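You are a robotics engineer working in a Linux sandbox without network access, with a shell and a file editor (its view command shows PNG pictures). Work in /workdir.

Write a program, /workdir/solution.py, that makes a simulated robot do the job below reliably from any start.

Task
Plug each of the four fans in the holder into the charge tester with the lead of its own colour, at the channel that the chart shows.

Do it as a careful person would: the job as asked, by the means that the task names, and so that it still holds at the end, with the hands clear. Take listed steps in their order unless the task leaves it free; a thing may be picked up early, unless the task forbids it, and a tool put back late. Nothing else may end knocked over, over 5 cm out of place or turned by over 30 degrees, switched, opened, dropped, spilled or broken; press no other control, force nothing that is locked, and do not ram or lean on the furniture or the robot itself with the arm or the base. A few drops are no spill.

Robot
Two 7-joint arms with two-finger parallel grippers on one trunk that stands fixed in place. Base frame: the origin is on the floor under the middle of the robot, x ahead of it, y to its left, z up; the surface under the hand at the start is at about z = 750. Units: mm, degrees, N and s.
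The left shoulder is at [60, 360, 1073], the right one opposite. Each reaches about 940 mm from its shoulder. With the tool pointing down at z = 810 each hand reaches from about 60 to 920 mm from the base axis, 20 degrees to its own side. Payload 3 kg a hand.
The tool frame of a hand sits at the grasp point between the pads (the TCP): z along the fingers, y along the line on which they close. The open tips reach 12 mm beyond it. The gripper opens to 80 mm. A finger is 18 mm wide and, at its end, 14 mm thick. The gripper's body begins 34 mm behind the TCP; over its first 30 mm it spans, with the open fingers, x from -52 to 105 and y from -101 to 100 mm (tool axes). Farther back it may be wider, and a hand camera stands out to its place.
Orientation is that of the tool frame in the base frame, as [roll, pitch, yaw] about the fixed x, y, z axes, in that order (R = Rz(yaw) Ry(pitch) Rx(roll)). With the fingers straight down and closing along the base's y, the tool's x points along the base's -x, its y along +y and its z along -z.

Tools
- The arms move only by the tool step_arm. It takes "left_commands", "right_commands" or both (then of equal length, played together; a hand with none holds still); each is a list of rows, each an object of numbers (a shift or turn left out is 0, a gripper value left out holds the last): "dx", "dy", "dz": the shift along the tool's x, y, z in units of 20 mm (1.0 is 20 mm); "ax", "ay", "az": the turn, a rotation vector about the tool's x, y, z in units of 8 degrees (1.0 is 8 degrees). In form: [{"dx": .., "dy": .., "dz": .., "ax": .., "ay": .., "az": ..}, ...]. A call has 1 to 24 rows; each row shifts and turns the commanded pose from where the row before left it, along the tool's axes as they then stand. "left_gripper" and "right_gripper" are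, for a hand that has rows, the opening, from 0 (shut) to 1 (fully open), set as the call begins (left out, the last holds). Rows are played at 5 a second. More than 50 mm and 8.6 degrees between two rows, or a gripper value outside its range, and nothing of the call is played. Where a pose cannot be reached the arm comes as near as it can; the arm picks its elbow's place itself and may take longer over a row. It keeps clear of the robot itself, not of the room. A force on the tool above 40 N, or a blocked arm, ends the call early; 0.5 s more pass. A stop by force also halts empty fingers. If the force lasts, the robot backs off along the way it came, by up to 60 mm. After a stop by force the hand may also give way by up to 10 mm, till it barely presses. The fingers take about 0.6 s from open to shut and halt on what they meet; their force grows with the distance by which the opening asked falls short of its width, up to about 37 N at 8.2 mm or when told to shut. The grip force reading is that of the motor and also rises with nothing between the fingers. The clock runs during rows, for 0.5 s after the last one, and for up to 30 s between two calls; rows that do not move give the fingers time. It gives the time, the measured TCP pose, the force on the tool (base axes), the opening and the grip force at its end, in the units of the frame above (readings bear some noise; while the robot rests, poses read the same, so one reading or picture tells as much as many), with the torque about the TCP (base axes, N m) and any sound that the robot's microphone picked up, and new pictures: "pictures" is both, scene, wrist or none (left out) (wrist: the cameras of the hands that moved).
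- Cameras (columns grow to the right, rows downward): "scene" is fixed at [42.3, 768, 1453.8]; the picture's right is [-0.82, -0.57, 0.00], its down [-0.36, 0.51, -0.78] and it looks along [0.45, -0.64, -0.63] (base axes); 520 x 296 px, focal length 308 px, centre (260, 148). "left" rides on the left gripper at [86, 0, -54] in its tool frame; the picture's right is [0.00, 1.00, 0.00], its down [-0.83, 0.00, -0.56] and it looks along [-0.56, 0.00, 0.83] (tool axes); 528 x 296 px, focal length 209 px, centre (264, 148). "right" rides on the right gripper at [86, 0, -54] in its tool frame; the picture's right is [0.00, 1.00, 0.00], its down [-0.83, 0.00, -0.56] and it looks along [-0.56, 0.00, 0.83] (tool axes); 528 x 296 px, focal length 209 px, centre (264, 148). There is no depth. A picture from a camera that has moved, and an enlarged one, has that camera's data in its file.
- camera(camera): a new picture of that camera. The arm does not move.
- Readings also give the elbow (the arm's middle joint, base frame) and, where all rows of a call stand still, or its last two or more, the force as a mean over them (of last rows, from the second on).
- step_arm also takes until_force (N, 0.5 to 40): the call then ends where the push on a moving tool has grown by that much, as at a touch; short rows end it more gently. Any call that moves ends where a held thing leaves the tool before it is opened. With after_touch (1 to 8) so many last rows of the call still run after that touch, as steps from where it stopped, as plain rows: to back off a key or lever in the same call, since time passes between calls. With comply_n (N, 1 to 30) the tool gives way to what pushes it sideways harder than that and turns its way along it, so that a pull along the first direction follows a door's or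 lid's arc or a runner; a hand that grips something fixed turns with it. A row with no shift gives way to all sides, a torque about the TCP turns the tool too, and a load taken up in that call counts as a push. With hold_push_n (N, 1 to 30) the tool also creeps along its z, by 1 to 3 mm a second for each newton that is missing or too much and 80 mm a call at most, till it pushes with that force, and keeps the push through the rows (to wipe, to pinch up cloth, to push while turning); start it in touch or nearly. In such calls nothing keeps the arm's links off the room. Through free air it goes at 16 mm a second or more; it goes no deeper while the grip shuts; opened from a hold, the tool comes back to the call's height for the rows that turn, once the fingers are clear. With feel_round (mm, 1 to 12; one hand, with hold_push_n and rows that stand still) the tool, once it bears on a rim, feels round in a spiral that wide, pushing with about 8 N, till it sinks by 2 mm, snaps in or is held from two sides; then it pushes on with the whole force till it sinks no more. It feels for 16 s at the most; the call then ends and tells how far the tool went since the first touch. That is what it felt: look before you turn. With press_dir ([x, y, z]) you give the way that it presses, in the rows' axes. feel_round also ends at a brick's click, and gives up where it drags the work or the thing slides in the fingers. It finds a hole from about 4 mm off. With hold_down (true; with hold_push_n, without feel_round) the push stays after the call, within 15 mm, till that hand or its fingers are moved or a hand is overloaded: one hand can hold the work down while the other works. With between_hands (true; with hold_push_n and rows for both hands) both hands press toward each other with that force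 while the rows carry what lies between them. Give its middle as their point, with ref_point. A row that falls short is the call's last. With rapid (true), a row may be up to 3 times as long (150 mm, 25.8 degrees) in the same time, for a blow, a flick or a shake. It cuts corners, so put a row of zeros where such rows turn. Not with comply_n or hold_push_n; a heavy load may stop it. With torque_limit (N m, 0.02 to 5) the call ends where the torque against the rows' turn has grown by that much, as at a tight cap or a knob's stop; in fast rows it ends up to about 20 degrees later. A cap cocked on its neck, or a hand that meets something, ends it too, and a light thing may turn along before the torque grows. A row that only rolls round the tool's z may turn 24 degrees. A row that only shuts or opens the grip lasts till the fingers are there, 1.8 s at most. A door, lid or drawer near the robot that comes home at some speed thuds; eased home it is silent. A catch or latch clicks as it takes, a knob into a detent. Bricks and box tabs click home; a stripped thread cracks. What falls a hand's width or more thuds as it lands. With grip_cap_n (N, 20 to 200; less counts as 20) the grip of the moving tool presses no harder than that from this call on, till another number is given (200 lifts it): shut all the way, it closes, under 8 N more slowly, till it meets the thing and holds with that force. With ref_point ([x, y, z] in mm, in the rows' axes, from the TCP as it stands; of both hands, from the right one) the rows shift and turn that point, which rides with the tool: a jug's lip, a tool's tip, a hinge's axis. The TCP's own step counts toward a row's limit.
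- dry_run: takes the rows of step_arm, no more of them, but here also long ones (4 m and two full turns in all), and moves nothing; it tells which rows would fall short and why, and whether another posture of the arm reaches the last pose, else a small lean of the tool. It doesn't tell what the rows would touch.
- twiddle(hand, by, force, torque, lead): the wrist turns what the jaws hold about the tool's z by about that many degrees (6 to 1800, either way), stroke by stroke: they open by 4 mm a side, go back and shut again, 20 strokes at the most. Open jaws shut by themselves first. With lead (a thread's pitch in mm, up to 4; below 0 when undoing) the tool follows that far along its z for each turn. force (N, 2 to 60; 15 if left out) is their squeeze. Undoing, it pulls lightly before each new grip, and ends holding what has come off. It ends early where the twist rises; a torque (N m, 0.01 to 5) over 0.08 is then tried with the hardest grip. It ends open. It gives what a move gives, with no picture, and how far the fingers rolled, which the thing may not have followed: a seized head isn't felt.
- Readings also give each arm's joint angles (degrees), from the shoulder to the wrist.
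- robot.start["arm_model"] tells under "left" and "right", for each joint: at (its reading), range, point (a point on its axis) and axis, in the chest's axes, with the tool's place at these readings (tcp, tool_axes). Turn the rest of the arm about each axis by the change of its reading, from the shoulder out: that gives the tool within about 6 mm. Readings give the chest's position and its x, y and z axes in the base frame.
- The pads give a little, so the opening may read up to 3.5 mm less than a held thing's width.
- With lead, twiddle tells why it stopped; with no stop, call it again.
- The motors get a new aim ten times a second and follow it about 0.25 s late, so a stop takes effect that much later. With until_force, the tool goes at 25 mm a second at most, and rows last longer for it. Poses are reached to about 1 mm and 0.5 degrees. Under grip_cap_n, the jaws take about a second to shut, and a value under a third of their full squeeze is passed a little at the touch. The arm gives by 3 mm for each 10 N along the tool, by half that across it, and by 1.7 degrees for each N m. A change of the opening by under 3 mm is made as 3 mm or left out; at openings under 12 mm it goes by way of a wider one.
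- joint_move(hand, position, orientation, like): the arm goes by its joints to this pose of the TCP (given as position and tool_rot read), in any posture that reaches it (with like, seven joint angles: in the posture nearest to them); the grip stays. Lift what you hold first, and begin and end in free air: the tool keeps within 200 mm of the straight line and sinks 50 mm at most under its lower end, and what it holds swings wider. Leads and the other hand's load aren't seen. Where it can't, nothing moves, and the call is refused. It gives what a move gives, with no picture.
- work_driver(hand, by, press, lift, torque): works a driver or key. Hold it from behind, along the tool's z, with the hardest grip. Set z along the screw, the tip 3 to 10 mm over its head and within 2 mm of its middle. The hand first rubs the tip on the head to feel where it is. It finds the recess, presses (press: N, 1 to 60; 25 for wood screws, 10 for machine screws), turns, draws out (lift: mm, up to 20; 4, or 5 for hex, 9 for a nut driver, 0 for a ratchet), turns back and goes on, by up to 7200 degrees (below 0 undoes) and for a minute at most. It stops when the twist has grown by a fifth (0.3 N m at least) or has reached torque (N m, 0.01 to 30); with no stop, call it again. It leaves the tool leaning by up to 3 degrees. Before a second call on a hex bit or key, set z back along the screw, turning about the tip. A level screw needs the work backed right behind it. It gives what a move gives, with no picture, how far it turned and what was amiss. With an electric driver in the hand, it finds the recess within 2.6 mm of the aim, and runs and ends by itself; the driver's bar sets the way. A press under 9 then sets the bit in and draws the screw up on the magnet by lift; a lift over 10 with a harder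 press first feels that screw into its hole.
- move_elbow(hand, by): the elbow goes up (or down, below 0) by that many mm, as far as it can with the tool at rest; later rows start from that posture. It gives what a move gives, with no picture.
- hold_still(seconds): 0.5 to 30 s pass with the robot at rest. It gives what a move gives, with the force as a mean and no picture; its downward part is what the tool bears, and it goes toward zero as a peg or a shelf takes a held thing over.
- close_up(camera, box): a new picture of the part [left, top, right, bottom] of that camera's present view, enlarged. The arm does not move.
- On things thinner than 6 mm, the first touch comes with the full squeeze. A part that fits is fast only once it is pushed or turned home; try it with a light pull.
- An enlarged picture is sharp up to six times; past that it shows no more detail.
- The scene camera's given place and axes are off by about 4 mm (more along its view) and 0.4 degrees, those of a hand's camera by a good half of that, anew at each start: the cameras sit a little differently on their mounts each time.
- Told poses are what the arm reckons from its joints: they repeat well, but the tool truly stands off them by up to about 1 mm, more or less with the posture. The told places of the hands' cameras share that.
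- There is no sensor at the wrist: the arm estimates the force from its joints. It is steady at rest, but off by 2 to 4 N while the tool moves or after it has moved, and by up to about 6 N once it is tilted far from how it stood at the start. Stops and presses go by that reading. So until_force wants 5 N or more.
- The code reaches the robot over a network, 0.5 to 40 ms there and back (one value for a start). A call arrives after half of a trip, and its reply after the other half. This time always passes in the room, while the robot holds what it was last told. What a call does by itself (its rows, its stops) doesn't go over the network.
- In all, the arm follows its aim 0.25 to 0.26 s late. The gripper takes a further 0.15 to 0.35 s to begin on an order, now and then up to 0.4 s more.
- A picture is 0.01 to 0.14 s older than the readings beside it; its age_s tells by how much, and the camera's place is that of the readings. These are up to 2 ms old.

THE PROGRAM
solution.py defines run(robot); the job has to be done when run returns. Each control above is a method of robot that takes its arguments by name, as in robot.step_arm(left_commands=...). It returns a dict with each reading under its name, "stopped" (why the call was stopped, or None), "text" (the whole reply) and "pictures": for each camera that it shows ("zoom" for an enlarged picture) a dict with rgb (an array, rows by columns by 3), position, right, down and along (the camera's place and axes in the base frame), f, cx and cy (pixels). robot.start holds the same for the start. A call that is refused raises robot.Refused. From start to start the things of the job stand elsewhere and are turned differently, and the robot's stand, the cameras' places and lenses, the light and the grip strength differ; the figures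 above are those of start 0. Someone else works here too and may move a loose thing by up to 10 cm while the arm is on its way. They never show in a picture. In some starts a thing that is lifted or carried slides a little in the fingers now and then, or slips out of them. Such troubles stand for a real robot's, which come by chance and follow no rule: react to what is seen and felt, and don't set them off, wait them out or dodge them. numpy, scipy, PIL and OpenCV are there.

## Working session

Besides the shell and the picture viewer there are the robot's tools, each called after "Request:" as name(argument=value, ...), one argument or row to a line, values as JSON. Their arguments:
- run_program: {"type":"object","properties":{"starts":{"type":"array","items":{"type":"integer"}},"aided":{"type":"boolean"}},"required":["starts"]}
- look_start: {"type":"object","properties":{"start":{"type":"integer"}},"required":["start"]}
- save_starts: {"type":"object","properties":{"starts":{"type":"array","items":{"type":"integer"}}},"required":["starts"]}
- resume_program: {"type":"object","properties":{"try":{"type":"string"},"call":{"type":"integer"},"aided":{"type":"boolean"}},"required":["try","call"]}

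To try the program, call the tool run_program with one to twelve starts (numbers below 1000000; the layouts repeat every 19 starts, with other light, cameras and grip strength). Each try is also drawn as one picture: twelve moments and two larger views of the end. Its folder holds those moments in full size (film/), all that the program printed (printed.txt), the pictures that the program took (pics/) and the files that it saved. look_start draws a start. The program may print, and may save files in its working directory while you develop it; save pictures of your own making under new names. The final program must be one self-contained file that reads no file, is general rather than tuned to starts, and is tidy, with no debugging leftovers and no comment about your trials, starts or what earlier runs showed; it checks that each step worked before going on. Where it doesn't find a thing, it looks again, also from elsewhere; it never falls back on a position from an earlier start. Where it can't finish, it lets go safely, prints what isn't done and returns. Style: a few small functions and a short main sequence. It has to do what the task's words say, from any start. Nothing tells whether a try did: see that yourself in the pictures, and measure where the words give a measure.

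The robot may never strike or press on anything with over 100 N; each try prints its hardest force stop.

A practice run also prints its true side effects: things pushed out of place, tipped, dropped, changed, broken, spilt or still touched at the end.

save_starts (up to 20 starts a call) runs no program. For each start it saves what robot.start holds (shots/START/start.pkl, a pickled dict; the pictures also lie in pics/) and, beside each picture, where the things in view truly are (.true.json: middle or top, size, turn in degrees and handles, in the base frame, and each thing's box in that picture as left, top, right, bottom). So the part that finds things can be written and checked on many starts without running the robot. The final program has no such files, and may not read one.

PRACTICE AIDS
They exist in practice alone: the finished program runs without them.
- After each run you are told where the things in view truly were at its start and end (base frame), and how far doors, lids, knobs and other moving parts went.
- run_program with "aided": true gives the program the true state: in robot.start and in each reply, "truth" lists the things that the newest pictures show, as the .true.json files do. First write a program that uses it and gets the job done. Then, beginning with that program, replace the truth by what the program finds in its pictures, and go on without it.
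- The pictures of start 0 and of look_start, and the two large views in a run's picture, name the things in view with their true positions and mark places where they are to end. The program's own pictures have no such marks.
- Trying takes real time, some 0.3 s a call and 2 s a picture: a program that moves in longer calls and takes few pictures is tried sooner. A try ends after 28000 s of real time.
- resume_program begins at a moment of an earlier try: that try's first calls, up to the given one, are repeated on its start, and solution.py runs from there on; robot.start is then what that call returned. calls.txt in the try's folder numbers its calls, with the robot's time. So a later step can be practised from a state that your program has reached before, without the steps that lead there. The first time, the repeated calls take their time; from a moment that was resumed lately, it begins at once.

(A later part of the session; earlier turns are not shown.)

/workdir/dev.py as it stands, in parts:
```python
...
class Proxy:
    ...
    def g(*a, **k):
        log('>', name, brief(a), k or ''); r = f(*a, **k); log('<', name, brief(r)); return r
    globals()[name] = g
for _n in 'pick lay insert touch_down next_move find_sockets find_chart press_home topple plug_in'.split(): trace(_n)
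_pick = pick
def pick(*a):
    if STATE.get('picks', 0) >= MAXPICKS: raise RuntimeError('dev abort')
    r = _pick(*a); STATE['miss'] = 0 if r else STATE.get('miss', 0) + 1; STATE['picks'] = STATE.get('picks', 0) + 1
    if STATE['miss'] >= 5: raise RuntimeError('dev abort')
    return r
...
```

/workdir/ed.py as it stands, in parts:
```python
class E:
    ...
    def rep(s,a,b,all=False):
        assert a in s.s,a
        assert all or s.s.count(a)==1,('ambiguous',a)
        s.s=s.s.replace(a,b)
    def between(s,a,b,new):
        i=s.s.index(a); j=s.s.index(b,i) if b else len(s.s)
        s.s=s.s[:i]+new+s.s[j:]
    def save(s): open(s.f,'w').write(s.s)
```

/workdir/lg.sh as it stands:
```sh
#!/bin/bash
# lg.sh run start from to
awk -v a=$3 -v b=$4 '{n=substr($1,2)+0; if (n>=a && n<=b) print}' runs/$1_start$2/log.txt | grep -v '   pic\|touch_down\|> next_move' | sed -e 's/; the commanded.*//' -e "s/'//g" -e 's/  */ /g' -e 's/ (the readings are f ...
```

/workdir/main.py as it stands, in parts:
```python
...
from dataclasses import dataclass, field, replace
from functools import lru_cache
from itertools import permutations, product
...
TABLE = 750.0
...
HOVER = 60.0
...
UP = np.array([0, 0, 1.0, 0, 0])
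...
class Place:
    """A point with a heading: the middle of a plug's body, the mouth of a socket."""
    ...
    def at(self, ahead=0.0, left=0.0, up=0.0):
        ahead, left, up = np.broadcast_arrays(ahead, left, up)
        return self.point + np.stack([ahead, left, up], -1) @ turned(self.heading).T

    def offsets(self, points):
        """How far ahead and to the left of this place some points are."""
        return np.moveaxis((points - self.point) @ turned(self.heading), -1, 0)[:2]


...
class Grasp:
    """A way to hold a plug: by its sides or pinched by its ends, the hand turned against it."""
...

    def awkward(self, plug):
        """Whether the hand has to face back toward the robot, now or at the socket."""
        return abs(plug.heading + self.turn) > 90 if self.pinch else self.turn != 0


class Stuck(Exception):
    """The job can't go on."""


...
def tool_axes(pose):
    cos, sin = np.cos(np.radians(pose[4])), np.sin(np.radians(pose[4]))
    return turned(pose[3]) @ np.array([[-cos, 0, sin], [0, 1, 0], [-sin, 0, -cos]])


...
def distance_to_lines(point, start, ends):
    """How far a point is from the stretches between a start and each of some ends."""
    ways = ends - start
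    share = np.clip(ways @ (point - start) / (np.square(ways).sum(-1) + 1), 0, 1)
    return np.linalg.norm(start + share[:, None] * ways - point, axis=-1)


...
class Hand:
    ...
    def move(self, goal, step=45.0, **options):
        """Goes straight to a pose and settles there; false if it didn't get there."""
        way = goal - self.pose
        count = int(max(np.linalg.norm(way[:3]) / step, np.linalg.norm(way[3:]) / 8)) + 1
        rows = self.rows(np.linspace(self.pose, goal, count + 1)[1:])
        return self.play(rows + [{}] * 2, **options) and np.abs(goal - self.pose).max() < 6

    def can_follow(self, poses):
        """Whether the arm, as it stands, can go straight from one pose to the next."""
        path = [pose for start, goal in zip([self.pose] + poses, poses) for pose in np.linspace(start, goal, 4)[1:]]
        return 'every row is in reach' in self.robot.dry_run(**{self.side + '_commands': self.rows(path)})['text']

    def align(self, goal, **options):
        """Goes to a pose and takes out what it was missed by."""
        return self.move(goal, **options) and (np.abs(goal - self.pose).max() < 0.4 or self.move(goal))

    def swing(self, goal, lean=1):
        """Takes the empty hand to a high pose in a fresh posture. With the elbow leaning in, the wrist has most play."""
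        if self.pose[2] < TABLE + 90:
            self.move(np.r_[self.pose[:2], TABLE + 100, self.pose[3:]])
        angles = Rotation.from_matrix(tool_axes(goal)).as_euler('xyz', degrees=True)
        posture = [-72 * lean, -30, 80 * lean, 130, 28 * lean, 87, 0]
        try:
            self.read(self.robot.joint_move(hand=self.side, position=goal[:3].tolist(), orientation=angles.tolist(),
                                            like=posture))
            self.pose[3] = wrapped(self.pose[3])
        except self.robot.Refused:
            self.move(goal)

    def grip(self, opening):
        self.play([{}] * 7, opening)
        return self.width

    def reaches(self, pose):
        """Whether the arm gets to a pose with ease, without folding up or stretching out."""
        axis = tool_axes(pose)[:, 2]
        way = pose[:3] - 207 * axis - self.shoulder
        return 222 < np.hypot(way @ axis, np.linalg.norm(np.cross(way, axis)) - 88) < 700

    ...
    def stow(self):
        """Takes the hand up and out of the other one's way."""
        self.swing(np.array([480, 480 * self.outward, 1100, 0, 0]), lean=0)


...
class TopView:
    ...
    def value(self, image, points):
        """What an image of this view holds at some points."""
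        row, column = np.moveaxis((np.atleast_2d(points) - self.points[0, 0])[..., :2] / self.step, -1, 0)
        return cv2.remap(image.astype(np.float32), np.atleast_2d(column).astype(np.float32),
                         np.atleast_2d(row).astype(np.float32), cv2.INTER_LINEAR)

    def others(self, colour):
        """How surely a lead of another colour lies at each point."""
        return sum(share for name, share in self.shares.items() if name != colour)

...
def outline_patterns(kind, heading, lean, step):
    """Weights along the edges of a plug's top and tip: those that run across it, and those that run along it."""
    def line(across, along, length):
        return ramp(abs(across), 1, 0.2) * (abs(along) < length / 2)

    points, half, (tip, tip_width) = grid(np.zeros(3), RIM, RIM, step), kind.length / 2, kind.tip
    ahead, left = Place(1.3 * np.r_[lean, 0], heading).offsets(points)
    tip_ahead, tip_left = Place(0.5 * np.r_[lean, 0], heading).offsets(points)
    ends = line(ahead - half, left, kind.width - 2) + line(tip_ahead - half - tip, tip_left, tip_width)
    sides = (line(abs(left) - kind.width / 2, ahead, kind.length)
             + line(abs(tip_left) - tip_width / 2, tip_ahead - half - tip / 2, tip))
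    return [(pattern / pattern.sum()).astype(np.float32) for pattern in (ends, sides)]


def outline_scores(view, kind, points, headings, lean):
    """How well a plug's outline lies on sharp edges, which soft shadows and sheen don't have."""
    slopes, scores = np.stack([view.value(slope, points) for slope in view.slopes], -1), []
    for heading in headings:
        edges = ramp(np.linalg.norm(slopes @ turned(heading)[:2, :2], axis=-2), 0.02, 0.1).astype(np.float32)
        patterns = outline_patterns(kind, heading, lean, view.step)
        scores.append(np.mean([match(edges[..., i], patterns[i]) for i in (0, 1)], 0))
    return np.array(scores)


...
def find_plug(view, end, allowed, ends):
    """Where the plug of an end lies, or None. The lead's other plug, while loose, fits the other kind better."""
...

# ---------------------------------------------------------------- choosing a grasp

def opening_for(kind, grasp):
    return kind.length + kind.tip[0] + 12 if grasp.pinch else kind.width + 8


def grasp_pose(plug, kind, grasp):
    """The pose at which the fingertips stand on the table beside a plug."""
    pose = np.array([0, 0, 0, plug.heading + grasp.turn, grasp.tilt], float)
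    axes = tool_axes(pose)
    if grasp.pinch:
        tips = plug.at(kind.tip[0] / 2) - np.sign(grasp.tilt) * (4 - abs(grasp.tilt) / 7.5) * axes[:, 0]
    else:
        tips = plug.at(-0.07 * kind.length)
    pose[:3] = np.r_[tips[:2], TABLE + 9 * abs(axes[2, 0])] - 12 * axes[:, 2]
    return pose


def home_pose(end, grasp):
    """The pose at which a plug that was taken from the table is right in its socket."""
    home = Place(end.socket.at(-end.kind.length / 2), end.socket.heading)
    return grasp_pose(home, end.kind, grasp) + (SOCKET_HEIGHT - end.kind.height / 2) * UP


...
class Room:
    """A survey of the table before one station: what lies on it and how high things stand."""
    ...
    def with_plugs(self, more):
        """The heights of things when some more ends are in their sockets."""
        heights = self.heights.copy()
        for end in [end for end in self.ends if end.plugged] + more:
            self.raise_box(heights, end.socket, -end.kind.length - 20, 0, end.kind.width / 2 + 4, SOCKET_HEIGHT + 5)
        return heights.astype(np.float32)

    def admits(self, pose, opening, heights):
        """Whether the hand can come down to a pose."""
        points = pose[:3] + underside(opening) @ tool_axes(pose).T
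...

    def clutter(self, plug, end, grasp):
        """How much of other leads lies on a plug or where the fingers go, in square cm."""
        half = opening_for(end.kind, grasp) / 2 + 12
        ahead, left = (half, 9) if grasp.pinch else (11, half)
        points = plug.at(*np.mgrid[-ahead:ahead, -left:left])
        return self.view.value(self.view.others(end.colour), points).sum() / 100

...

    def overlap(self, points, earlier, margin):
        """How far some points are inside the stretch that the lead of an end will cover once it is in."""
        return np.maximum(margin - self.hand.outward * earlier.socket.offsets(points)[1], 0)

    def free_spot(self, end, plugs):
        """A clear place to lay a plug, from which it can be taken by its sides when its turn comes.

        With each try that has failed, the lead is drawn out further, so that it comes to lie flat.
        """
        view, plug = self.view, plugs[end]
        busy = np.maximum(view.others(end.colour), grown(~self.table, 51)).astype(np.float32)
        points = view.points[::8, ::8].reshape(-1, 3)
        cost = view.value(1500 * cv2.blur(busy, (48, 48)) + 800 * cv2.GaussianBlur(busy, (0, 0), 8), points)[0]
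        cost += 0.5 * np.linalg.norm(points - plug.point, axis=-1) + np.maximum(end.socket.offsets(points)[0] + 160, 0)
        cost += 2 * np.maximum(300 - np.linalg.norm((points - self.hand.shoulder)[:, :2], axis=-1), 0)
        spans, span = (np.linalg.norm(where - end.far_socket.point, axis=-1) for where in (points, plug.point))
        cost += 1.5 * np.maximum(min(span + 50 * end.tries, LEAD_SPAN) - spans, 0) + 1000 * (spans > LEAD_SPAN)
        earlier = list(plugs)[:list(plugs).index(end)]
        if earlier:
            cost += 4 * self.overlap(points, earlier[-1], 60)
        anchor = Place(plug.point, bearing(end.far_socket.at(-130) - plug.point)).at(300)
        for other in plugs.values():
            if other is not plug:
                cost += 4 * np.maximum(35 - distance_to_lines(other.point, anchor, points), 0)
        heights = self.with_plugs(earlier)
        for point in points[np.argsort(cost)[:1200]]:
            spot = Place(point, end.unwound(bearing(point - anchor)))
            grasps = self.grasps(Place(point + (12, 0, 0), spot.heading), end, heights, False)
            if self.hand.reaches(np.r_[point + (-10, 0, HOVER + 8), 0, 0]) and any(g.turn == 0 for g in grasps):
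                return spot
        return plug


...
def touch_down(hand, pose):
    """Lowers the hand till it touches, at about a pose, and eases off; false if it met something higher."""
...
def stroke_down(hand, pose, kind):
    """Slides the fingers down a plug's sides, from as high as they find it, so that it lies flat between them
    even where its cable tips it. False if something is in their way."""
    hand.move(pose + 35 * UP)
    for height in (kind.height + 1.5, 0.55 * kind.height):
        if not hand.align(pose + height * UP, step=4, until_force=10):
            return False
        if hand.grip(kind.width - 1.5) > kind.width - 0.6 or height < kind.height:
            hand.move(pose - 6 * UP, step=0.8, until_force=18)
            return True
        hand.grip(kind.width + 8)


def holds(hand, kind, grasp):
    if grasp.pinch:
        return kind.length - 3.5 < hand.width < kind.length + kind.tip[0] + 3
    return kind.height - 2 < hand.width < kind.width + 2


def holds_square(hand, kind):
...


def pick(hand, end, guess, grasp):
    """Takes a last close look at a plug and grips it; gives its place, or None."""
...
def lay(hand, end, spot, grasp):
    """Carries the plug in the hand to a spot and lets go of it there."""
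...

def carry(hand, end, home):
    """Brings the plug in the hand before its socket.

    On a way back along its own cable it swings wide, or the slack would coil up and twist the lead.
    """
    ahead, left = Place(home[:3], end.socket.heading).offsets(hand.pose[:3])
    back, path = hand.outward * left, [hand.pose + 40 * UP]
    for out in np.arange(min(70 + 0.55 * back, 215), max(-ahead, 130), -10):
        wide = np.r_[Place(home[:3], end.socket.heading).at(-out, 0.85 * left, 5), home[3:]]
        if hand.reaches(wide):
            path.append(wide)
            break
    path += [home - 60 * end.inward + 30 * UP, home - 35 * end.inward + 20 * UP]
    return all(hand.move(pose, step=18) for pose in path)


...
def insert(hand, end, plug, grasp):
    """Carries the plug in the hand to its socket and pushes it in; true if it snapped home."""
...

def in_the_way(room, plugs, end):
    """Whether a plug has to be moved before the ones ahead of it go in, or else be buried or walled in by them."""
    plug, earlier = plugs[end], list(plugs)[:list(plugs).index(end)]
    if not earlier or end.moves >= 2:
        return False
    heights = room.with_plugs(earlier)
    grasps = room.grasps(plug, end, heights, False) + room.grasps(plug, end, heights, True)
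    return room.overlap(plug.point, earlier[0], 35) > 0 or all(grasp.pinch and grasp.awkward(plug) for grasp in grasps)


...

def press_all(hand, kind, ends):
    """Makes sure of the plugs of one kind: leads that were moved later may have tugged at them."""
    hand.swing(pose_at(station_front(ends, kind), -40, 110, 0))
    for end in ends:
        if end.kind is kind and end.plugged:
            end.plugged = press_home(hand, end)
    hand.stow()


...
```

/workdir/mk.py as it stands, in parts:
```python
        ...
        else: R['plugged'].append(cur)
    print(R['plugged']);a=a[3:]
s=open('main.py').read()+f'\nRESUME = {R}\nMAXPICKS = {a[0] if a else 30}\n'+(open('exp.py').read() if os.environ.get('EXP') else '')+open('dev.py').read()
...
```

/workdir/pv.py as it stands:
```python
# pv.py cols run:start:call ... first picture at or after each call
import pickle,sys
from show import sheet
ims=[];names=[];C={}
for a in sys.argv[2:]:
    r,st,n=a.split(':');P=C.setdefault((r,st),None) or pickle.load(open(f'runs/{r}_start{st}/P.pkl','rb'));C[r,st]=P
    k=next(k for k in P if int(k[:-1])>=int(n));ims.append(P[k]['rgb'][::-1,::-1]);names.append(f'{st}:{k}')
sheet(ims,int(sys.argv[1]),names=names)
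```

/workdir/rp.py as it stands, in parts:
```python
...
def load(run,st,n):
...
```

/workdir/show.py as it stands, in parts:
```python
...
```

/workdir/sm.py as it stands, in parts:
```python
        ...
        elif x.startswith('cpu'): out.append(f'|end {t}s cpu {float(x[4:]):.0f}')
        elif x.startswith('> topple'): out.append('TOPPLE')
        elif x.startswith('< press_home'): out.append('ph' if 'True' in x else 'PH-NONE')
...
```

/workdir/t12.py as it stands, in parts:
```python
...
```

```bash
cd /workdir && (./lg.sh 026 20 284 294; ./lg.sh 026 22 288 300; ./lg.sh 026 27 430 440;./lg.sh 026 20 533 543 ) | grep -v 'next_move\|dry' | sed -e 's/q \[[^]]*\]//' | cut -c1-150; grep -h INHAND runs/02[56]*/log.txt | sed -e 's/.*rel \[//' -e 's/\]//' | awk '{print $3, $NF}' | sort -n | awk '{printf "%s/%s ", $1,$2}'
```

```text
[284 t=458] > pick (right, wide black, P([ 300.7 -250.5 754. ] -98), Grasp(pinch=False, turn=0, tilt=25)) 
[285 t=465] . s r 16 [ 301.8 -244.1 823.7] [180. 25. 82.] w 23.9 F [ 0.7 -0.5 -2. ]  {right_gripper: 0.3} 
[286 t=465] fit nan at [ 286.7 -264.5 754.5] h -98 err [ 14.6 -12.2] -1.0 z [750.0, 759.0] tilt 90
[287 t=467] . s r 3 [ 288.2 -257.2 799.7] [-180. 25. 82.] w 23.9 F [ 2.3 -0.3 -1.1]  
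[288 t=469] . s r 9 [ 287.2 -257.8 775.4] [180. 25. 82.] w 23.9 F [0.8 0.3 0.4]  {until_force: 10} 
[289 t=470] . s r 3 [ 287.2 -257.9 775.4] [-180. 25. 82.] w 23.9 F [1.4 1. 0.8]  
[290 t=472] . s r 7 [ 287.2 -257.9 775.4] [-180. 25. 82.] w 14.0 F [1.3 1. 0.8]  {right_gripper: 0.18125} 
[291 t=475] . s r 7 [ 287.2 -257.9 775.4] [-180. 25. 82.] w 23.9 F [1.3 1. 0.8]  {right_gripper: 0.3} 
[292 t=476] . s r 4 [ 287.6 -257.5 773.7] [180. 25. 82.] w 23.9 F [ 3.4 -1.1 0.7]  {until_force: 10} SR 3: F changed by as much as was asked
[292 t=476] < pick None
[293 t=477] . s r 4 [ 287.4 -257.6 849.6] [180. 25. 82.] w 23.9 F [ 1.7 -1.5 -1.6]  
[294 t=480] . j r 0 [ 429.2 -150.3 1001.8] [-180. -28. -180.] w 23.9 F [ 2.5 1.7 -3.8]  {hand: right, position: [428.65427250190623, -149.711512173482
[288 t=415] > pick (right, wide purple, P([ 404. -131.2 754. ] -98), Grasp(pinch=False, turn=0, tilt=6)) 
[289 t=422] . s r 15 [ 405.2 -127.8 822. ] [-180. 6. 82.] w 24.1 F [-1.5 -0.2 -2.4]  {right_gripper: 0.3} 
[290 t=422] fit 0.99 at [ 404.5 -130.2 754.5] h -98 err [-1.4 0.7] 0.0 z [750.0, 759.0] tilt 90
[291 t=424] . s r 3 [ 405. -126.8 798.5] [180. 6. 82.] w 24.1 F [-0.9 -0.6 -1.8]  
[292 t=426] . s r 9 [ 405.5 -127. 773. ] [-180. 6. 82.] w 24.1 F [-2. 0.3 -1. ]  {until_force: 10} 
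[293 t=428] . s r 3 [ 404.8 -126.9 773.6] [-180. 6. 82.] w 24.1 F [-1.6 -1.3 -0.5]  
[294 t=430] . s r 7 [ 404.9 -126.9 773.6] [-180. 6. 82.] w 13.9 F [-1.7 -1.1 -0.6]  {right_gripper: 0.18125} 
[295 t=432] . s r 7 [ 404.8 -126.9 773.6] [-180. 6. 82.] w 24.1 F [-1.7 -1.3 -0.6]  {right_gripper: 0.3} 
[296 t=433] . s r 4 [ 405. -127. 771.5] [180. 6. 82.] w 24.1 F [-0.7 -0.9 0.4]  {until_force: 10} SR 4: F changed by as much as was asked
[296 t=433] < pick None
[297 t=434] . s r 4 [ 405.1 -127.2 849.8] [-180. 6. 82.] w 24.1 F [-1.5 -1.3 -1. ]  
[298 t=437] . j r 0 [ 478.8 -100.6 1001.8] [-180. -28. -180.] w 24.1 F [-1.8 0.7 1.8]  {hand: right, position: [479.0420241768113, -100.25967649791578
[299 t=438] . s r 3 [ 479. -100.1 1001.3] [-180. -28. -180.] w 0.0 F [-2.3 -0.4 0.2]  {right_gripper: 0.0} 
[430 t=649] > pick (right, wide pink, P([ 327. -162.5 754. ] -109), Grasp(pinch=False, turn=0, tilt=6)) 
[431 t=655] . s r 17 [ 328.6 -160. 822.3] [180. 6. 71.] w 24.0 F [ 0.8 -2.3 1.6]  {right_gripper: 0.3} 
[432 t=655] fit 0.97 at [ 329.5 -161.5 754.5] h -109 err [-1.5 0.5] 0.0 z [750.0, 760.0] tilt 88
[433 t=657] . s r 3 [ 329.9 -157.9 797.6] [-180. 6. 71.] w 24.0 F [ 1.1 -2.1 1.7]  
[434 t=660] . s r 9 [ 330.7 -158.3 774.6] [-180. 6. 71.] w 24.0 F [ 0.2 -1.9 0.9]  {until_force: 10} 
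[435 t=661] . s r 3 [ 331.2 -158.6 773.4] [180. 6. 71.] w 24.0 F [ 0.3 -1.9 1.9]  
[436 t=663] . s r 7 [ 331.2 -158.6 773.4] [180. 6. 71.] w 14.0 F [ 0.3 -1.8 1.9]  {right_gripper: 0.18125} 
[437 t=665] . s r 7 [ 331.2 -158.6 773.4] [180. 6. 71.] w 24.0 F [ 0.3 -1.9 1.8]  {right_gripper: 0.3} 
[438 t=666] . s r 4 [ 330.5 -158.9 772. ] [179. 6. 71.] w 24.0 F [-0.5 -2.5 2.9]  {until_force: 10} SR 3: F changed by as much as was asked
[438 t=666] < pick None
[439 t=668] . s r 4 [ 330.3 -158.9 850. ] [-180. 6. 71.] w 24.0 F [-0.1 -1.6 0.8]  
[440 t=671] . j r 0 [ 429.7 -150.9 1001.6] [180. -28. 180.] w 24.0 F [-2. -1.2 0.3]  {hand: right, position: [428.9602953770674, -150.51243391894903, 
[533 t=886] > pick (left, small purple, P([347.6 235.8 754. ] 82), Grasp(pinch=False, turn=0, tilt=0)) 
[534 t=890] . s l 13 [347.3 233.7 821.7] [180. -0. -98.] w 20.0 F [-2.7 1.6 0.6]  {left_gripper: 0.24375} 
[535 t=890] fit 0.89 at [348.1 235.8 753.8] h 82 err [-0.9 -0.7] 0.0 z [750.0, 760.0] tilt 89
[536 t=893] . s l 3 [348.1 233.7 796.7] [180. 0. -98.] w 20.0 F [-3.4 1.3 1.8]  
[537 t=895] . s l 9 [348.5 234.1 771.7] [180. 0. -98.] w 20.0 F [-1.8 2.3 0.2]  {until_force: 10} 
[538 t=896] . s l 3 [347.5 234.5 770.3] [-180. -0. -98.] w 20.0 F [-1.4 2.1 -0.6]  
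[539 t=898] . s l 7 [347.5 234.5 770.3] [-180. -0. -98.] w 9.9 F [-1.3 2.2 -1.1]  {left_gripper: 0.125} 
[540 t=901] . s l 7 [347.5 234.5 770.3] [-180. -0. -98.] w 20.0 F [-1.2 2.2 -1. ]  {left_gripper: 0.24375} 
[541 t=902] . s l 4 [349.1 234. 770. ] [-180. -0. -98.] w 20.0 F [-1.5 2.6 0.7]  {until_force: 10} SR 3: F changed by as much as was asked
[541 t=902] < pick None
[542 t=903] . s l 4 [348.4 233.7 849.7] [-180. -0. -98.] w 20.0 F [-1.7 2.7 0.1]  
[543 t=906] . j l 0 [ 429. 276.3 1001.3] [-180. -28. -180.] w 20.0 F [-2.6 2.5 0. ]  {hand: left, position: [428.641322603851, 275.8794059326822, 1001
-18.2/14.4 -15.9/14.9 -14.4/10.8 -12.5/10.8 -12.1/10.5 -12.1/10.8 -12.1/10.9 -12.1/10.9 -12./15.2 -11.9/10.5 -11.9/10.8 -11.9/10.9 -11.8/10.5 -11.4/10.5 -11.4/10.8 -11.4/10.9 -11.3/10.8 -11.2/10.8 -11.2/10.9 -11.1/10.9 -11./10.8 -10.9/11.0 -10.8/10.8 -10.7/10.9 -10.7/11.2 -10.6/10.8 -10.5/10.8 -10.4/10.8 -10.4/10.9 -10.3/10.8 -10.2/10.9 -10.1/11.2 -10.1/15.0 -9.9/10.8 -9.9/10.9 -9.9/10.9 -9.9/14.8 -9.8/10.8 -9.7/10.8 -9.7/10.8 -9.6/10.7 -9.6/10.8 -9.6/15.0 -9.5/10.8 -9.5/15.1 -9.4/15.0 -9.4/15.0 -9.4/15.2 -9.4/15.2 -9.2/15.5 -9.2/15.5 -9.1/15.1 -9.1/15.2 -9./15.0 -9./15.1 -9./15.2 -8.9/15.2 -8.8/11.0 -8.8/11.2 -8.8/11.2 -8.8/15.1 -8.8/15.2 -8.8/15.2 -8.8/15.2 -8.8/15.2 -8.7/11.2 -8.7/15.1 -8.7/15.2 -8.7/15.2 -8.6/15.0 -8.6/15.0 -8.6/15.1 -8.6/15.1 -8.6/15.2 -8.6/15.2 -8.6/15.2 -8.5/11.0 -8.5/15.1 -8.5/15.2 -8.5/15.2 -8.4/11.2 -8.4/15.1 -8.3/10.8 -8.3/11.0 -8.3/15.2 -8.3/15.2 -8.2/15.2 -8.2/15.2 -8.1/15.2 -8./10.9 -7.8/15.2 -7.3/11.2 
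```

```bash
cd /workdir && python3 pv.py 3 026:20:286 026:22:290 026:27:432 026:20:535 026:20:482 026:20:641 026:21:360 026:20:638 026:27:305
```

```text
(no output)
```

View /workdir/tmp/s.png

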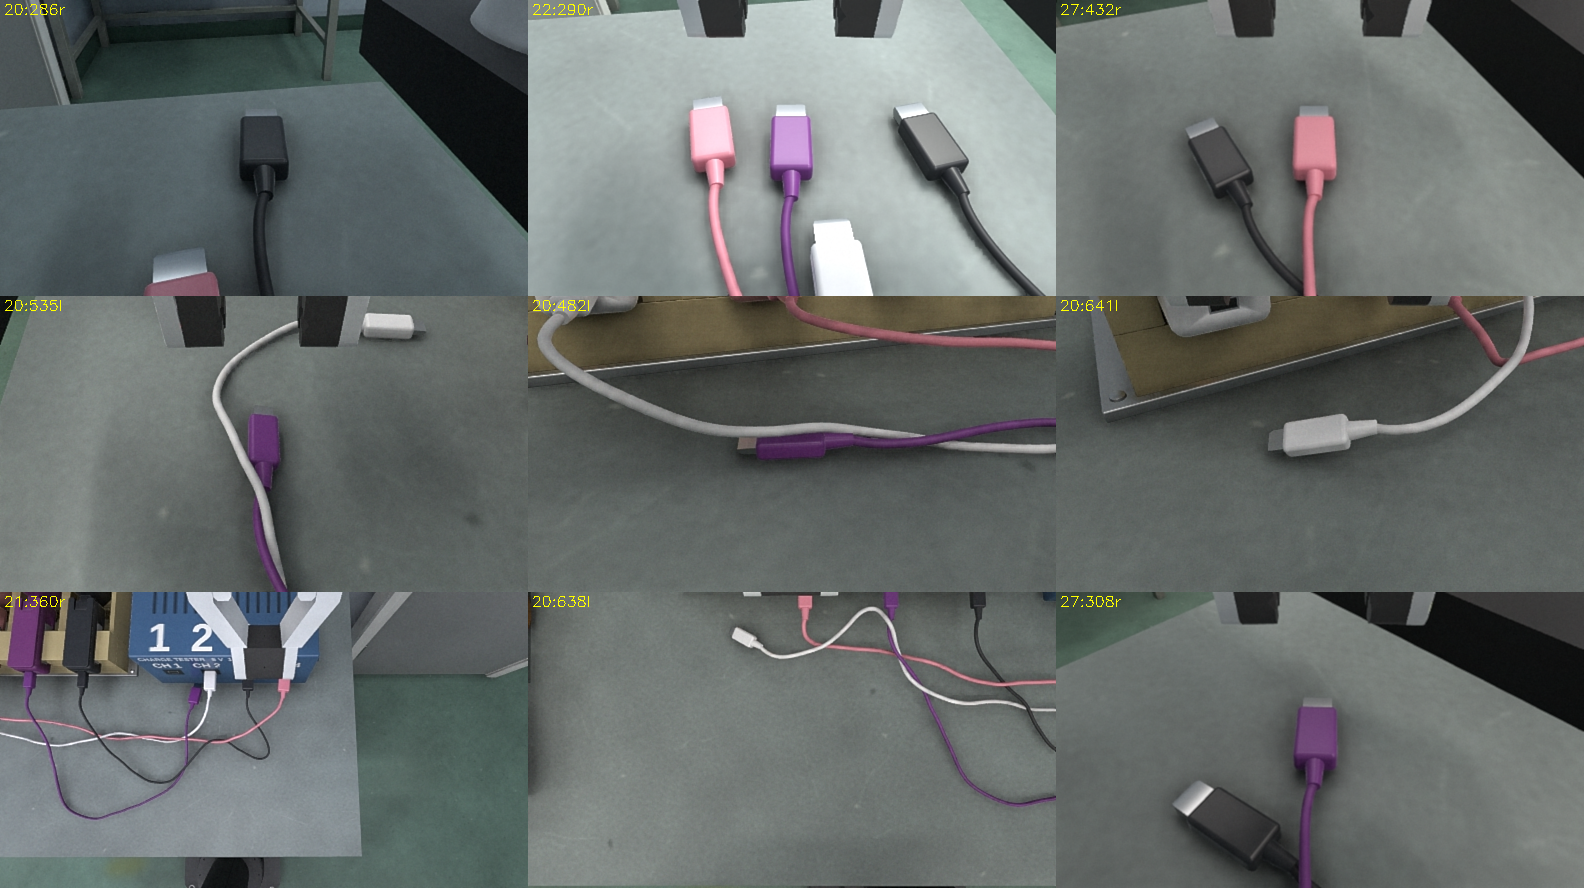

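```bash
cd /workdir && cp main.py main_v5.py && python3 - <<'E'
from ed import E
e=E()
e.rep('from functools import lru_cache','from functools import lru_cache, partial')
# outline pattern stays centred
e.rep('''    ahead, left = Place(1.3 * np.r_[lean, 0], heading).offsets(points)
    tip_ahead, tip_left = Place(0.5 * np.r_[lean, 0], heading).offsets(points)
''','''    ahead, left = Place(np.zeros(3), heading).offsets(points)
    tip_ahead, tip_left = Place(-0.8 * np.r_[lean, 0], heading).offsets(points)
''')
e.rep('''    slopes, scores = np.stack([view.value(slope, points) for slope in view.slopes], -1), []
''','''    tops = points + 1.3 * np.r_[lean, 0]
    slopes, scores = np.stack([view.value(slope, tops) for slope in view.slopes], -1), []
''')
# rows level the hand first
e.rep('''        rows = self.rows(np.linspace(self.pose, goal, count + 1)[1:])
''','''        askew = Rotation.from_matrix(self.axes.T @ tool_axes(self.pose)).magnitude() > np.radians(0.5)
        rows = self.rows(np.linspace(self.pose, goal, count + 1)[0 if askew else 1:])
        if askew:
            rows[:1] = [{key: value / 5 for key, value in rows[0].items()}] * 5
''')
e.rep('''        if self.pose[2] < TABLE + 90:
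            self.move(np.r_[self.pose[:2], TABLE + 100, self.pose[3:]])
''','''        if self.pose[2] < TABLE + 110:
            self.move(np.r_[self.pose[:2], TABLE + 120, self.pose[3:]])
''')
e.between('''
    def awkward(self, plug):''','''

class Stuck''','')
e.between('def grasp_pose(','def home_pose','''def standing(tips, yaw, tilt):
    """The pose at which the fingertips stand on the table at a point."""
    pose = np.array([0, 0, 0, yaw, tilt], float)
    axes = tool_axes(pose)
    pose[:3] = np.r_[tips[:2], TABLE + 9 * abs(axes[2, 0])] - 12 * axes[:, 2]
    return pose


def grasp_pose(plug, kind, grasp):
    """The pose at which the fingertips stand on the table beside a plug."""
    yaw = plug.heading + grasp.turn
    if not grasp.pinch:
        return standing(plug.at(-0.07 * kind.length), yaw, grasp.tilt)
    middle = Place(plug.at(kind.tip[0] / 2), yaw)
    return standing(middle.at(np.sign(grasp.tilt) * (4 - abs(grasp.tilt) / 7.5)), yaw, grasp.tilt)


''')
e.between('    def clutter(self','    def overlap(','''    def clutter(self, place, colour, opening):
        """How much of other leads lies between the fingers or where they come down, in square cm."""
        points = place.at(*np.mgrid[-10:10, -opening / 2 - 12:opening / 2 + 12])
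        return self.view.value(self.view.others(colour), points).sum() / 100

    def grasps(self, plug, end, heights, pinch):
        """The grasps of one sort for which there is room round a plug, the handiest first."""
        if pinch:
            ways = product((-90, 90, -270, 270), (0, -8, 8, -16, 16), (-15, 15, -25, 25, -35, -45))
        else:
            ways = ((turn, 0, -tilt if turn else tilt) for turn in (0, -180, 180) for tilt in (end.kind.tilt, 15, 25))
        found = []
        for turn, skew, tilt in ways:
            grasp = Grasp(pinch, turn + skew, tilt)
            pose = grasp_pose(plug, end.kind, grasp)
            handy = abs(pose[3]) <= 100 if pinch else -200 < self.hand.outward * pose[3] < 150
            if handy and self.admits(pose, opening_for(end.kind, grasp), heights):
                cost = abs(tilt) + 2 * abs(skew) + 40 * (abs(turn) == 180) + 25 * end.misses.count(grasp)
                found.append((cost + 100 * (not self.hand.reaches(pose + HOVER * UP)), grasp))
        return [grasp for _, grasp in sorted(found, key=lambda item: item[0])]

    def grasp_for(self, plug, end, pinch):
        """The handiest grasp of one sort that the arm can carry out, or None."""
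        for grasp in self.grasps(plug, end, self.with_plugs([]), pinch)[:12]:
            pose = grasp_pose(plug, end.kind, grasp)
            onward = [] if pinch else [pose + 40 * UP, home_pose(end, grasp)]
            if self.hand.can_follow([pose + HOVER * UP, pose] + onward):
                return grasp
        return None

    def cable_grasp(self, end, near):
        """A pose and an opening at which the fingers can take the cable of an end close to a point, or None."""
        heights, found = self.with_plugs([]), []
        for place in cable_places(self.view, end.colour, self.table):
            distance = np.linalg.norm((place.point - near)[:2])
            if not 32 < distance < 260 or np.linalg.norm(place.point - end.far_socket.point) < 130:
                continue
            distance += 100 * sum(np.linalg.norm(place.point - decoy) < 25 for decoy in end.decoys)
            for skew, tilt in product((0, -30, 30, -60, 60), (0, 15, 25, -20)):
                yaw, opening = (place.heading + skew + 90) % 180 - 90, 20 + 0.65 * abs(skew)
                pose = standing(place.point, yaw, tilt)
                if self.hand.reaches(pose + HOVER * UP) and self.admits(pose, opening, heights):
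                    clutter = self.clutter(Place(place.point, yaw), end.colour, opening)
                    found.append((distance + abs(skew) + abs(tilt) + 150 * clutter, pose, opening))
        for _, pose, opening in sorted(found, key=lambda item: item[0])[:12]:
            if self.hand.can_follow([pose + HOVER * UP, pose]):
                return pose, opening
        return None

''')
e.rep('''# ---------------------------------------------------------------- choosing a grasp
''','''def cable_places(view, colour, allowed):
    """Places all along the fairly straight stretches of a cable, each with the way that it runs there."""
    cable = cv2.GaussianBlur(view.cables[colour], (0, 0), 1.5)
    x, y = np.gradient(cable)
    cos, sin, total = (cv2.GaussianBlur(image, (0, 0), 6) for image in (x * x - y * y, 2 * x * y, x * x + y * y))
    found = allowed & (cable > 0.55) & (np.hypot(cos, sin) > 0.75 * total)
    headings = np.degrees(np.arctan2(sin, cos)) / 2 + 90
    return [Place(point, heading) for point, heading in zip(view.points[found][::13], headings[found][::13])]


# ---------------------------------------------------------------- choosing a grasp
''')
e.rep('''                cost += 4 * np.maximum(35 - distance_to_lines(other.point, anchor, points), 0)
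''','''                cost += 4 * np.maximum(35 - distance_to_lines(other.point, anchor, points), 0)
                cost += 12 * np.maximum(55 - np.linalg.norm(points - other.point, axis=-1), 0)
''')
e.between('    for height in (kind.height + 1.5','def holds(','''    for height in (kind.height + 1.5, 0.55 * kind.height):
        if not hand.align(pose + height * UP, step=4, until_force=10):
            break
        if hand.grip(kind.width - 1.5) > kind.width - 0.6 or height < kind.height:
            hand.move(pose - 6 * UP, step=0.8, until_force=18)
        if hand.pose[2] < pose[2] + 0.7 * kind.height:
            return True
        hand.grip(kind.width + 8)
    return False


''')
e.rep('''def carry(hand''','''def tug(hand, end, pose, opening):
    """Draws a plug that can't be gripped out into the open by its cable."""
    end.moves += 1
    end.decoys.append(np.r_[pose[:2], TABLE])
    if not (hand.move(pose + HOVER * UP, opening=opening) and touch_down(hand, pose)):
        return
    if hand.grip(0) > 1:
        end.misses.clear()
        left = end.socket.offsets(pose[:3])[1] - 50 * hand.outward
        goal = standing(end.socket.at(-180, left), pose[3], 0)
        if hand.move(hand.pose + 15 * UP, step=5, until_force=10):
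            hand.move(goal + 15 * UP, step=10, until_force=10)
    hand.grip(opening)


def carry(hand''')
e.between('def in_the_way(','def press_all','''def handle(room, plugs, end, grasp, relocate):
    """Picks up the plug of an end and puts it in its socket or, failing that or if told so, on a free spot."""
    hand = room.hand
    plug = pick(hand, end, plugs[end], grasp)
    if plug is None:
        end.misses.append(grasp)
        return
    for other in room.ends:
        del other.decoys[:-2]
    end.moves += relocate
    end.tries += not relocate
    end.plugged = not relocate and holds_square(hand, end.kind) and insert(hand, end, plug, grasp)
    if not end.plugged and holds(hand, end.kind, grasp):
        lay(hand, end, room.free_spot(end, plugs), grasp)


def in_the_way(room, plugs, end):
    """Whether a plug has to be moved before the others go in, or else be buried or walled in by them."""
    plug, first = plugs[end], next(iter(plugs))
    heights = room.with_plugs([other for other in plugs if other is not end])
    walled_in = not any(room.grasps(plug, end, heights, pinch) for pinch in (False, True))
    return end.moves < 2 and (walled_in or end is not first and room.overlap(plug.point, first, 35) > 0)


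def next_move(room, plugs):
    """What is best done next with some plugs, as a function that does it, or None."""
    options = []
    for rank, (end, plug) in enumerate(plugs.items()):
        urgent = in_the_way(room, plugs, end)
        cost = rank / 2 - 6 if urgent else 3 * rank
        options.append((cost + 5 + 1.5 * end.moves, end, None, True))
        for pinch in (False, True):
            opening = opening_for(end.kind, Grasp(pinch, 0, 0))
            clutter = room.clutter(Place(plug.point, plug.heading + 90 * pinch), end.colour, opening)
            wear = end.tries + pinch * (1 + 1.5 * end.moves) + 2 * sum(miss.pinch == pinch for miss in end.misses)
            options.append((cost + 1.5 * clutter + wear, end, pinch, pinch or urgent and rank > 0))
    for _, end, pinch, relocate in sorted(options, key=lambda option: option[0]):
        if pinch is None and (hold := room.cable_grasp(end, plugs[end].point)):
            return partial(tug, room.hand, end, *hold)
        if pinch is not None and (grasp := room.grasp_for(plugs[end], end, pinch)):
            return partial(handle, room, plugs, end, grasp, relocate)
    return None


def survey(hand, kind, ends, loose):
    """Looks for some loose plugs, from other places too if need be, and gives the next move or None.

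    If none of them shows, a tug at a cable may bring one to light.
    """
    for left in (0, -120, 120, 0):
        room = Room(hand, ends, kind, left)
        plugs = {end: plug for end in loose if (plug := find_plug(room.view, end, room.table, ends))}
        if move := next_move(room, plugs):
            return move
    for end in loose:
        if end.moves < 6 and (hold := room.cable_grasp(end, end.socket.point)):
            del end.decoys[:-2]
            return partial(tug, hand, end, *hold)
    return None


def plug_in(hand, kind, ends):
    """Plugs in the loose ends of one kind, those nearest the other station first."""
    mine = sorted((end for end in ends if end.kind is kind), key=lambda end: end.socket.point[1] * hand.outward)
    for _ in range(30):
        loose = [end for end in mine if not end.plugged]
        move = loose and survey(hand, kind, ends, loose)
        if not move:
            break
        move()
    hand.stow()


''')
e.save()
e=E('dev.py')
e.rep("'pick lay insert touch_down next_move find_sockets","'pick lay insert tug touch_down find_sockets")
e.rep("STATE['miss'] >= 5","STATE['miss'] >= 7")
e.save()
e=E('sm.py')
e.rep("        elif x.startswith('> topple')","""        elif x.startswith('> tug'):
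            k=re.search(r'(small|wide) (\\w+), \\[(.*)\\]',x);out.append(f"|{n} TUG {k[1][0]}{k[2][:2]}({','.join('%.0f'%float(v) for v in k[3].split())})")
        elif x.startswith('> topple')""")
e.save()
E
cat > t14.py <<'E'
# first moves at given surveys
from rp import *
for a in sys.argv[1:]:
    run,st,n=a.split(':');room,mine,T,pics=load(run,st,int(n));h=room.hand
    mine.sort(key=lambda e:e.socket.point[1]*h.outward)
    plugs={e:p for e in mine if (p:=M.find_plug(room.view,e,room.table,room.ends))}
    for e,p in plugs.items():
        H0=room.with_plugs([]);t=time.process_time()
        print('  ',e.colour,p.point[:2],p.heading,M.in_the_way(room,plugs,e),[(g.turn,g.tilt) for g in room.grasps(p,e,H0,False)[:2]],[(g.turn,g.tilt) for g in room.grasps(p,e,H0,True)[:2]],room.cable_grasp(e,p.point),'%.1f'%(time.process_time()-t))
    m=M.next_move(room,plugs);print(a,m and (m.func.__name__,[x.colour if isinstance(x,M.End) else x for x in m.args if not isinstance(x,(dict,M.Room,M.Hand))]))
E
python3 t12.py "[(0,0)]"; python3 t14.py 025:10:234 026:20:107 026:20:638 026:21:268 026:21:360 026:22:230
```

```text
132
0 0 [-0.7 -0.   0.2] [1.  0.7 1.2] [3.5 2.  4. ] 0.45 [('022_start1:51l', 'black', array([-3.5, -1.1,  2. ])), ('025_start0:265r', 'purple', array([-2.8, -0.6, -1. ])), ('025_start0:388r', 'black', array([-2.6,  0.6, -2. ]))]
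   purple [ 445. -262.] -94 False [] [(90, 15), (90, 25)] (array([ 444. , -194. ,  762. ,  -17.1,    0. ]), 59.0) 0.2
   white [ 423. -184.] -94 False [] [(90, -15), (90, 15)] (array([ 423.1, -123.8,  764.7,  -55.3,   25. ]), 39.5) 0.6
   black [ 481. -198.] -79 True [] [] (array([ 469. , -153.2,  764.7,   -9.5,   25. ]), 59.0) 0.3
   pink [ 332. -234.] -90 False [(0, 6), (0, 15)] [(90, -15), (90, -25)] (array([ 335. , -199. ,  762. ,   84.5,    0. ]), 20.0) 1.1
025:10:234 ('tug', ['black', array([ 469. , -153.2,  764.7,   -9.5,   25. ]), 59.0])
   purple [482. 310.] 86 True [] [(-106, 25)] (array([446., 102., 762.,  23.,   0.]), 59.0) 0.2
   white [502. 407.] 79 False [] [(-90, 15), (-90, 25)] (array([488.6, 374. , 763.9, -40.7,  15. ]), 59.0) 0.3
026:20:107 ('handle', ['purple', Grasp(pinch=True, turn=-106, tilt=25), True])
   white [470. 322.] 60 False [] [(-90, 15), (-90, 25)] (array([449.2, 282.3, 763.9, -25.4,  15. ]), 59.0) 0.8
026:20:638 ('handle', ['white', Grasp(pinch=True, turn=-90, tilt=15), True])Traceback (most recent call last):
  File "/workdir/t14.py", line 4, in <module>
    run,st,n=a.split(':');room,mine,T,pics=load(run,st,int(n));h=room.hand
                                           ~~~~^^^^^^^^^^^^^^^
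  File "/workdir/rp.py", line 9, in load
    pics=[P[f'{n-1}{k}'],P[f'{n}{k}']];T=pics[1]['truth'];T0=[p['truth'] for p in P.values() if 'white test fan' in p['truth']][0];ends=mkends(T0)
          ~^^^^^^^^^^^^^
KeyError: '267r'
```

```bash
cd /workdir && sed -i "s/    print(R\['plugged'\]);a=a\[3:\]/    R['plugged']=[p for p in R['plugged'] if p not in os.environ.get('UNPLUG','')]\n    print(R['plugged']);a=a[3:]/" mk.py && grep -n '> plug_in' runs/026_start29/log.txt runs/026_start20/log.txt | cut -c1-80; python3 mk.py 026 21 263 3
```

```text
runs/026_start29/log.txt:62:[39 t=44] > plug_in (left, small, (small white, wide
runs/026_start29/log.txt:320:[234 t=388] > plug_in (right, wide, (small white, w
runs/026_start20/log.txt:61:[38 t=43] > plug_in (left, small, (small white, wide
runs/026_start20/log.txt:257:[182 t=302] > plug_in (right, wide, (small white, w
runs/026_start20/log.txt:624:[474 t=795] > plug_in (left, small, (small white, w
runs/026_start20/log.txt:763:[573 t=973] > plug_in (right, wide, (small white, w
runs/026_start20/log.txt:841:[633 t=1097] > plug_in (left, small, (small white, 
['small black', 'small purple', 'small pink', 'small white']
```

Request:
resume_program(
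  try="026_start21",
  call=263,
  aided=true,
)

```text
start 21: the program ran to its end; ended at 588 s after 105 calls; force stops 1, the hardest at 40 N; side effects: none; picture: runs/027_start21/film.png
truly, at the start (base frame, mm): white lead middle [511.0, 38.0, 752.0]; small white plug middle [508.0, 302.0, 754.0], turned 1.0 degrees; wide white plug middle [513.0, -230.0, 754.0], turned -179.0 degrees; pink lead middle [452.0, 118.0, 752.0]; small pink plug middle [500.0, 378.0, 754.0], turned -10.0 degrees; wide pink plug middle [403.0, -145.0, 754.0], turned 170.0 degrees; purple lead middle [558.0, 102.0, 752.0]; small purple plug middle [563.0, 366.0, 754.0], turned -1.0 degrees; wide purple plug middle [551.0, -165.0, 754.0], turned 179.0 degrees; black lead middle [451.0, 90.0, 753.0]; small black plug middle [429.0, 350.0, 754.0], turned 5.0 degrees; wide black plug middle [481.0, -174.0, 754.0], turned -174.0 degrees; white test fan middle [698.0, 340.0, 804.0], turned -180.0 degrees; pink test fan middle [698.0, 264.0, 804.0], turned -180.0 degrees; purple test fan middle [698.0, 188.0, 804.0], turned -180.0 degrees; black test fan middle [698.0, 112.0, 804.0], turned -180.0 degrees
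truly, at the end (base frame, mm): white lead middle [524.0, 132.0, 770.0]; small white plug middle [602.0, 340.0, 796.0], turned -90.0 degrees; wide white plug middle [600.0, -73.0, 797.0], turned -90.0 degrees; pink lead middle [473.0, 75.0, 758.0]; small pink plug middle [600.0, 265.0, 796.0], turned -90.0 degrees; wide pink plug middle [428.0, -184.0, 754.0], turned 176.0 degrees; purple lead middle [471.0, 87.0, 768.0]; small purple plug middle [602.0, 188.0, 796.0], turned -90.0 degrees; wide purple plug middle [601.0, -19.0, 796.0], turned -90.0 degrees; black lead middle [435.0, 34.0, 761.0]; small black plug middle [602.0, 112.0, 796.0], turned -90.0 degrees; wide black plug middle [485.0, -164.0, 755.0], turned -148.0 degrees; red tape gun middle [559.0, 574.0, 779.0], turned 10.0 degrees; black test fan middle [698.0, 112.0, 804.0], turned -180.0 degrees; white test fan middle [698.0, 340.0, 804.0], turned -180.0 degrees; purple test fan middle [698.0, 188.0, 804.0], turned 180.0 degrees
dev abort
```

```bash
cd /workdir && python3 sm.py 027; ./lg.sh 027 21 1 40 | sed -e 's/q \[[^]]*\]//' | cut -c1-150 | grep -v 'find wide [wb]\|find wide pi'; python3 mk.py 026 29 234 3
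```

```text
027_start21 |7 TUG wpu(552,-37,762,-2,0) |23 wpu(464,9,23)S6 !40N@30 OKf |49 wwh(507,-128,-86)S15 OKf |78 wpi(405,-142,-101)S6 >(428,-178) RuntimeError: dev abort |end 586s cpu 19
[1 t=400] . s r 4 [565.3 -19.2 869.9] [180. 6. 180.] w 0.0 F [ 1.2 -0.5 -1.5]  
[2 t=402] . j r 0 [ 530.4 -150.2 1002. ] [180. -28. 180.] w 0.0 F [ 1.4 -1. -0.4]  {hand: right, position: [530.4, -149.9, 1001.5], orientation: [180.
[3 t=403] . s r 3 [ 530.3 -150.1 1000.9] [-180. -29. 180.] w 0.0 F [ 0.4 -1.1 -0.2]  {right_gripper: 0.0} 
[4 t=404] . s r 3 [ 530.7 -149.2 1001.7] [ 180. -28. -180.] w 0.0 F [ 0.5 -0.4 0. ]  
[6 t=404] find wide purple at [588.4 -38.9 754. ] h 0 err [1.9 0.1] 0.0 z [750.0, 759.0] tilt 90
[7 t=404] > tug (right, wide purple, [552.4 -36.9 762. -2.2 0. ], 20.0) 
[8 t=410] . s r 7 [553.2 -37.1 822.6] [180. 0. 178.] w 19.9 F [ 0.9 0. -0.3]  {right_gripper: 0.25} 
[9 t=412] . s r 3 [552.3 -36.5 796.9] [-180. 0. 178.] w 19.9 F [ 0.2 -0.1 0. ]  
[10 t=414] . s r 7 [552.4 -36.9 771.9] [-180. 0. 178.] w 19.9 F [ 1. -1.4 0.1]  {until_force: 10} 
[11 t=417] . s r 17 [552.5 -37.5 763.3] [180. -0. 178.] w 19.9 F [-1.7 0. 0.4]  {until_force: 5} SR 14: F changed by as much as was asked
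[12 t=418] . s r 3 [552.7 -37.5 764.3] [-180. -0. 178.] w 19.9 F [ 0.4 -1. 0.4]  
[13 t=420] . s r 7 [552.7 -37.5 764.3] [-180. -0. 178.] w 1.6 F [ 0.2 -1. 0.5]  {right_gripper: 0.0} 
[14 t=422] . s r 6 [552.7 -37.3 778.9] [-180. -0. 178.] w 1.6 F [-0.6 0.4 0.1]  {until_force: 10} 
[15 t=428] . s r 16 [430. 11.7 776.7] [180. 0. 178.] w 1.6 F [0.3 0.3 0.6]  {until_force: 10} 
[16 t=430] . s r 7 [430. 11.7 776.7] [180. 0. 178.] w 20.3 F [0.3 0.4 0.7]  {right_gripper: 0.25} 
[16 t=430] < tug None
[17 t=432] . s r 5 [429.5 12.3 870.1] [-180. 0. 178.] w 20.3 F [-1.2 0.3 0. ]  
[18 t=434] . j r 0 [ 530.3 -149.3 1001.4] [180. -28. 180.] w 20.3 F [ 0.1 -2. 2.1]  {hand: right, position: [530.4, -149.9, 1001.5], orientation: [180
[19 t=435] . s r 3 [ 530.1 -150.7 1001.2] [180. -28. 180.] w 0.0 F [ 1.3 -0.3 0.8]  {right_gripper: 0.0} 
[20 t=436] . s r 3 [ 530.5 -149.9 1001.9] [-180. -28. 180.] w 0.0 F [0.2 0.1 0.8]  
[22 t=436] find wide purple at [464.4 9.1 754. ] h 23 err [ 0.5 -0.6] 4.0 z [751.0, 761.0] tilt 89
[23 t=436] > pick (right, wide purple, P([464.4 9.1 754. ] 23), Grasp(pinch=False, turn=0, tilt=6)) 
[24 t=442] . s r 8 [460.7 7.8 823.2] [ 180. 6. -157.] w 24.2 F [-0.4 0. 1.2]  {right_gripper: 0.3} 
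[25 t=442] fit 0.95 at [464.4 10.6 754.5] h 19 err [1. 0.8] 0.0 z [751.0, 761.0] tilt 89
[26 t=444] . s r 3 [461.4 10.5 798. ] [-180. 6. -161.] w 24.2 F [ 0.2 -0.3 0.3]  
[27 t=447] . s r 9 [461.6 9.4 773.8] [-180. 6. -161.] w 24.2 F [-0.3 -0.6 0.1]  {until_force: 10} 
[28 t=448] . s r 3 [461.7 9.6 772.7] [ 180. 6. -161.] w 24.2 F [0.2 0.2 1.1]  
[29 t=450] . s r 7 [461.7 9.5 772.7] [ 180. 6. -161.] w 15.6 F [0.4 0.1 1.1]  {right_gripper: 0.18125} 
[30 t=454] . s r 20 [461.6 10.2 764. ] [ 180. 6. -161.] w 15.6 F [ 0.8 0.8 -0.4]  {until_force: 18} SR 17: F passed its limit at 40 N
[31 t=456] . s r 7 [461.7 10.1 763.8] [ 180. 6. -161.] w 15.2 F [ 0.1 1.6 -0.5]  {right_gripper: 0.0} 
[31 t=456] < pick P([464.4 10.6 754.5] 19)
[31 t=456] > insert (right, wide purple, P([464.4 10.6 754.5] 19), Grasp(pinch=False, turn=0, tilt=6)) 
[32 t=458] . s r 5 [461.4 9.4 803.6] [-180. 6. -161.] w 15.2 F [-0.4 -0.9 0.8]  
[33 t=460] . s r 7 [533.1 -18.9 836.3] [ 180. 6. -180.] w 15.2 F [-1.4 1. 1. ]  
[34 t=461] . s r 4 [558.1 -18.5 825.7] [-180. 6. -180.] w 15.2 F [0.7 0.7 0.5]  
[35 t=461] INHAND rel [ 6.9 -0.5 -8.7] yaw -89.0 tilt 92 h 10.0 hand tilt 6 w 15.2
[36 t=462] . s r 5 [568.3 -19.4 805.7] [180. 6. 180.] w 15.2 F [-0.9 -1. 0.5]  
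[37 t=464] . s r 6 [581.3 -18.3 805.8] [-180. 6. -180.] w 15.2 F [-1.9 0. 0.1]  {until_force: 12} 
[38 t=465] . s r 3 [580.8 -18.8 805.8] [180. 6. 180.] w 15.2 F [0.2 1.1 0.7]  
[39 t=469] . s r 20 [590. -18.4 804.9] [-180. 6. -180.] w 15.2 F [-1.7 -1.8 -0.4]  {until_force: 15} SR 15: F changed by as much as was asked
[40 t=476] . s r 3 [594.3 -18.5 805. ] [-180. 6. -180.] w 15.2 F [-2.9 0.4 0.6]  {hold_push_n: 24, feel_round: 4} SR 3: it sank and bears again, or is
[40 t=476] HEARD [heard: snap]
['small black', 'small pink', 'small purple', 'small white']
```

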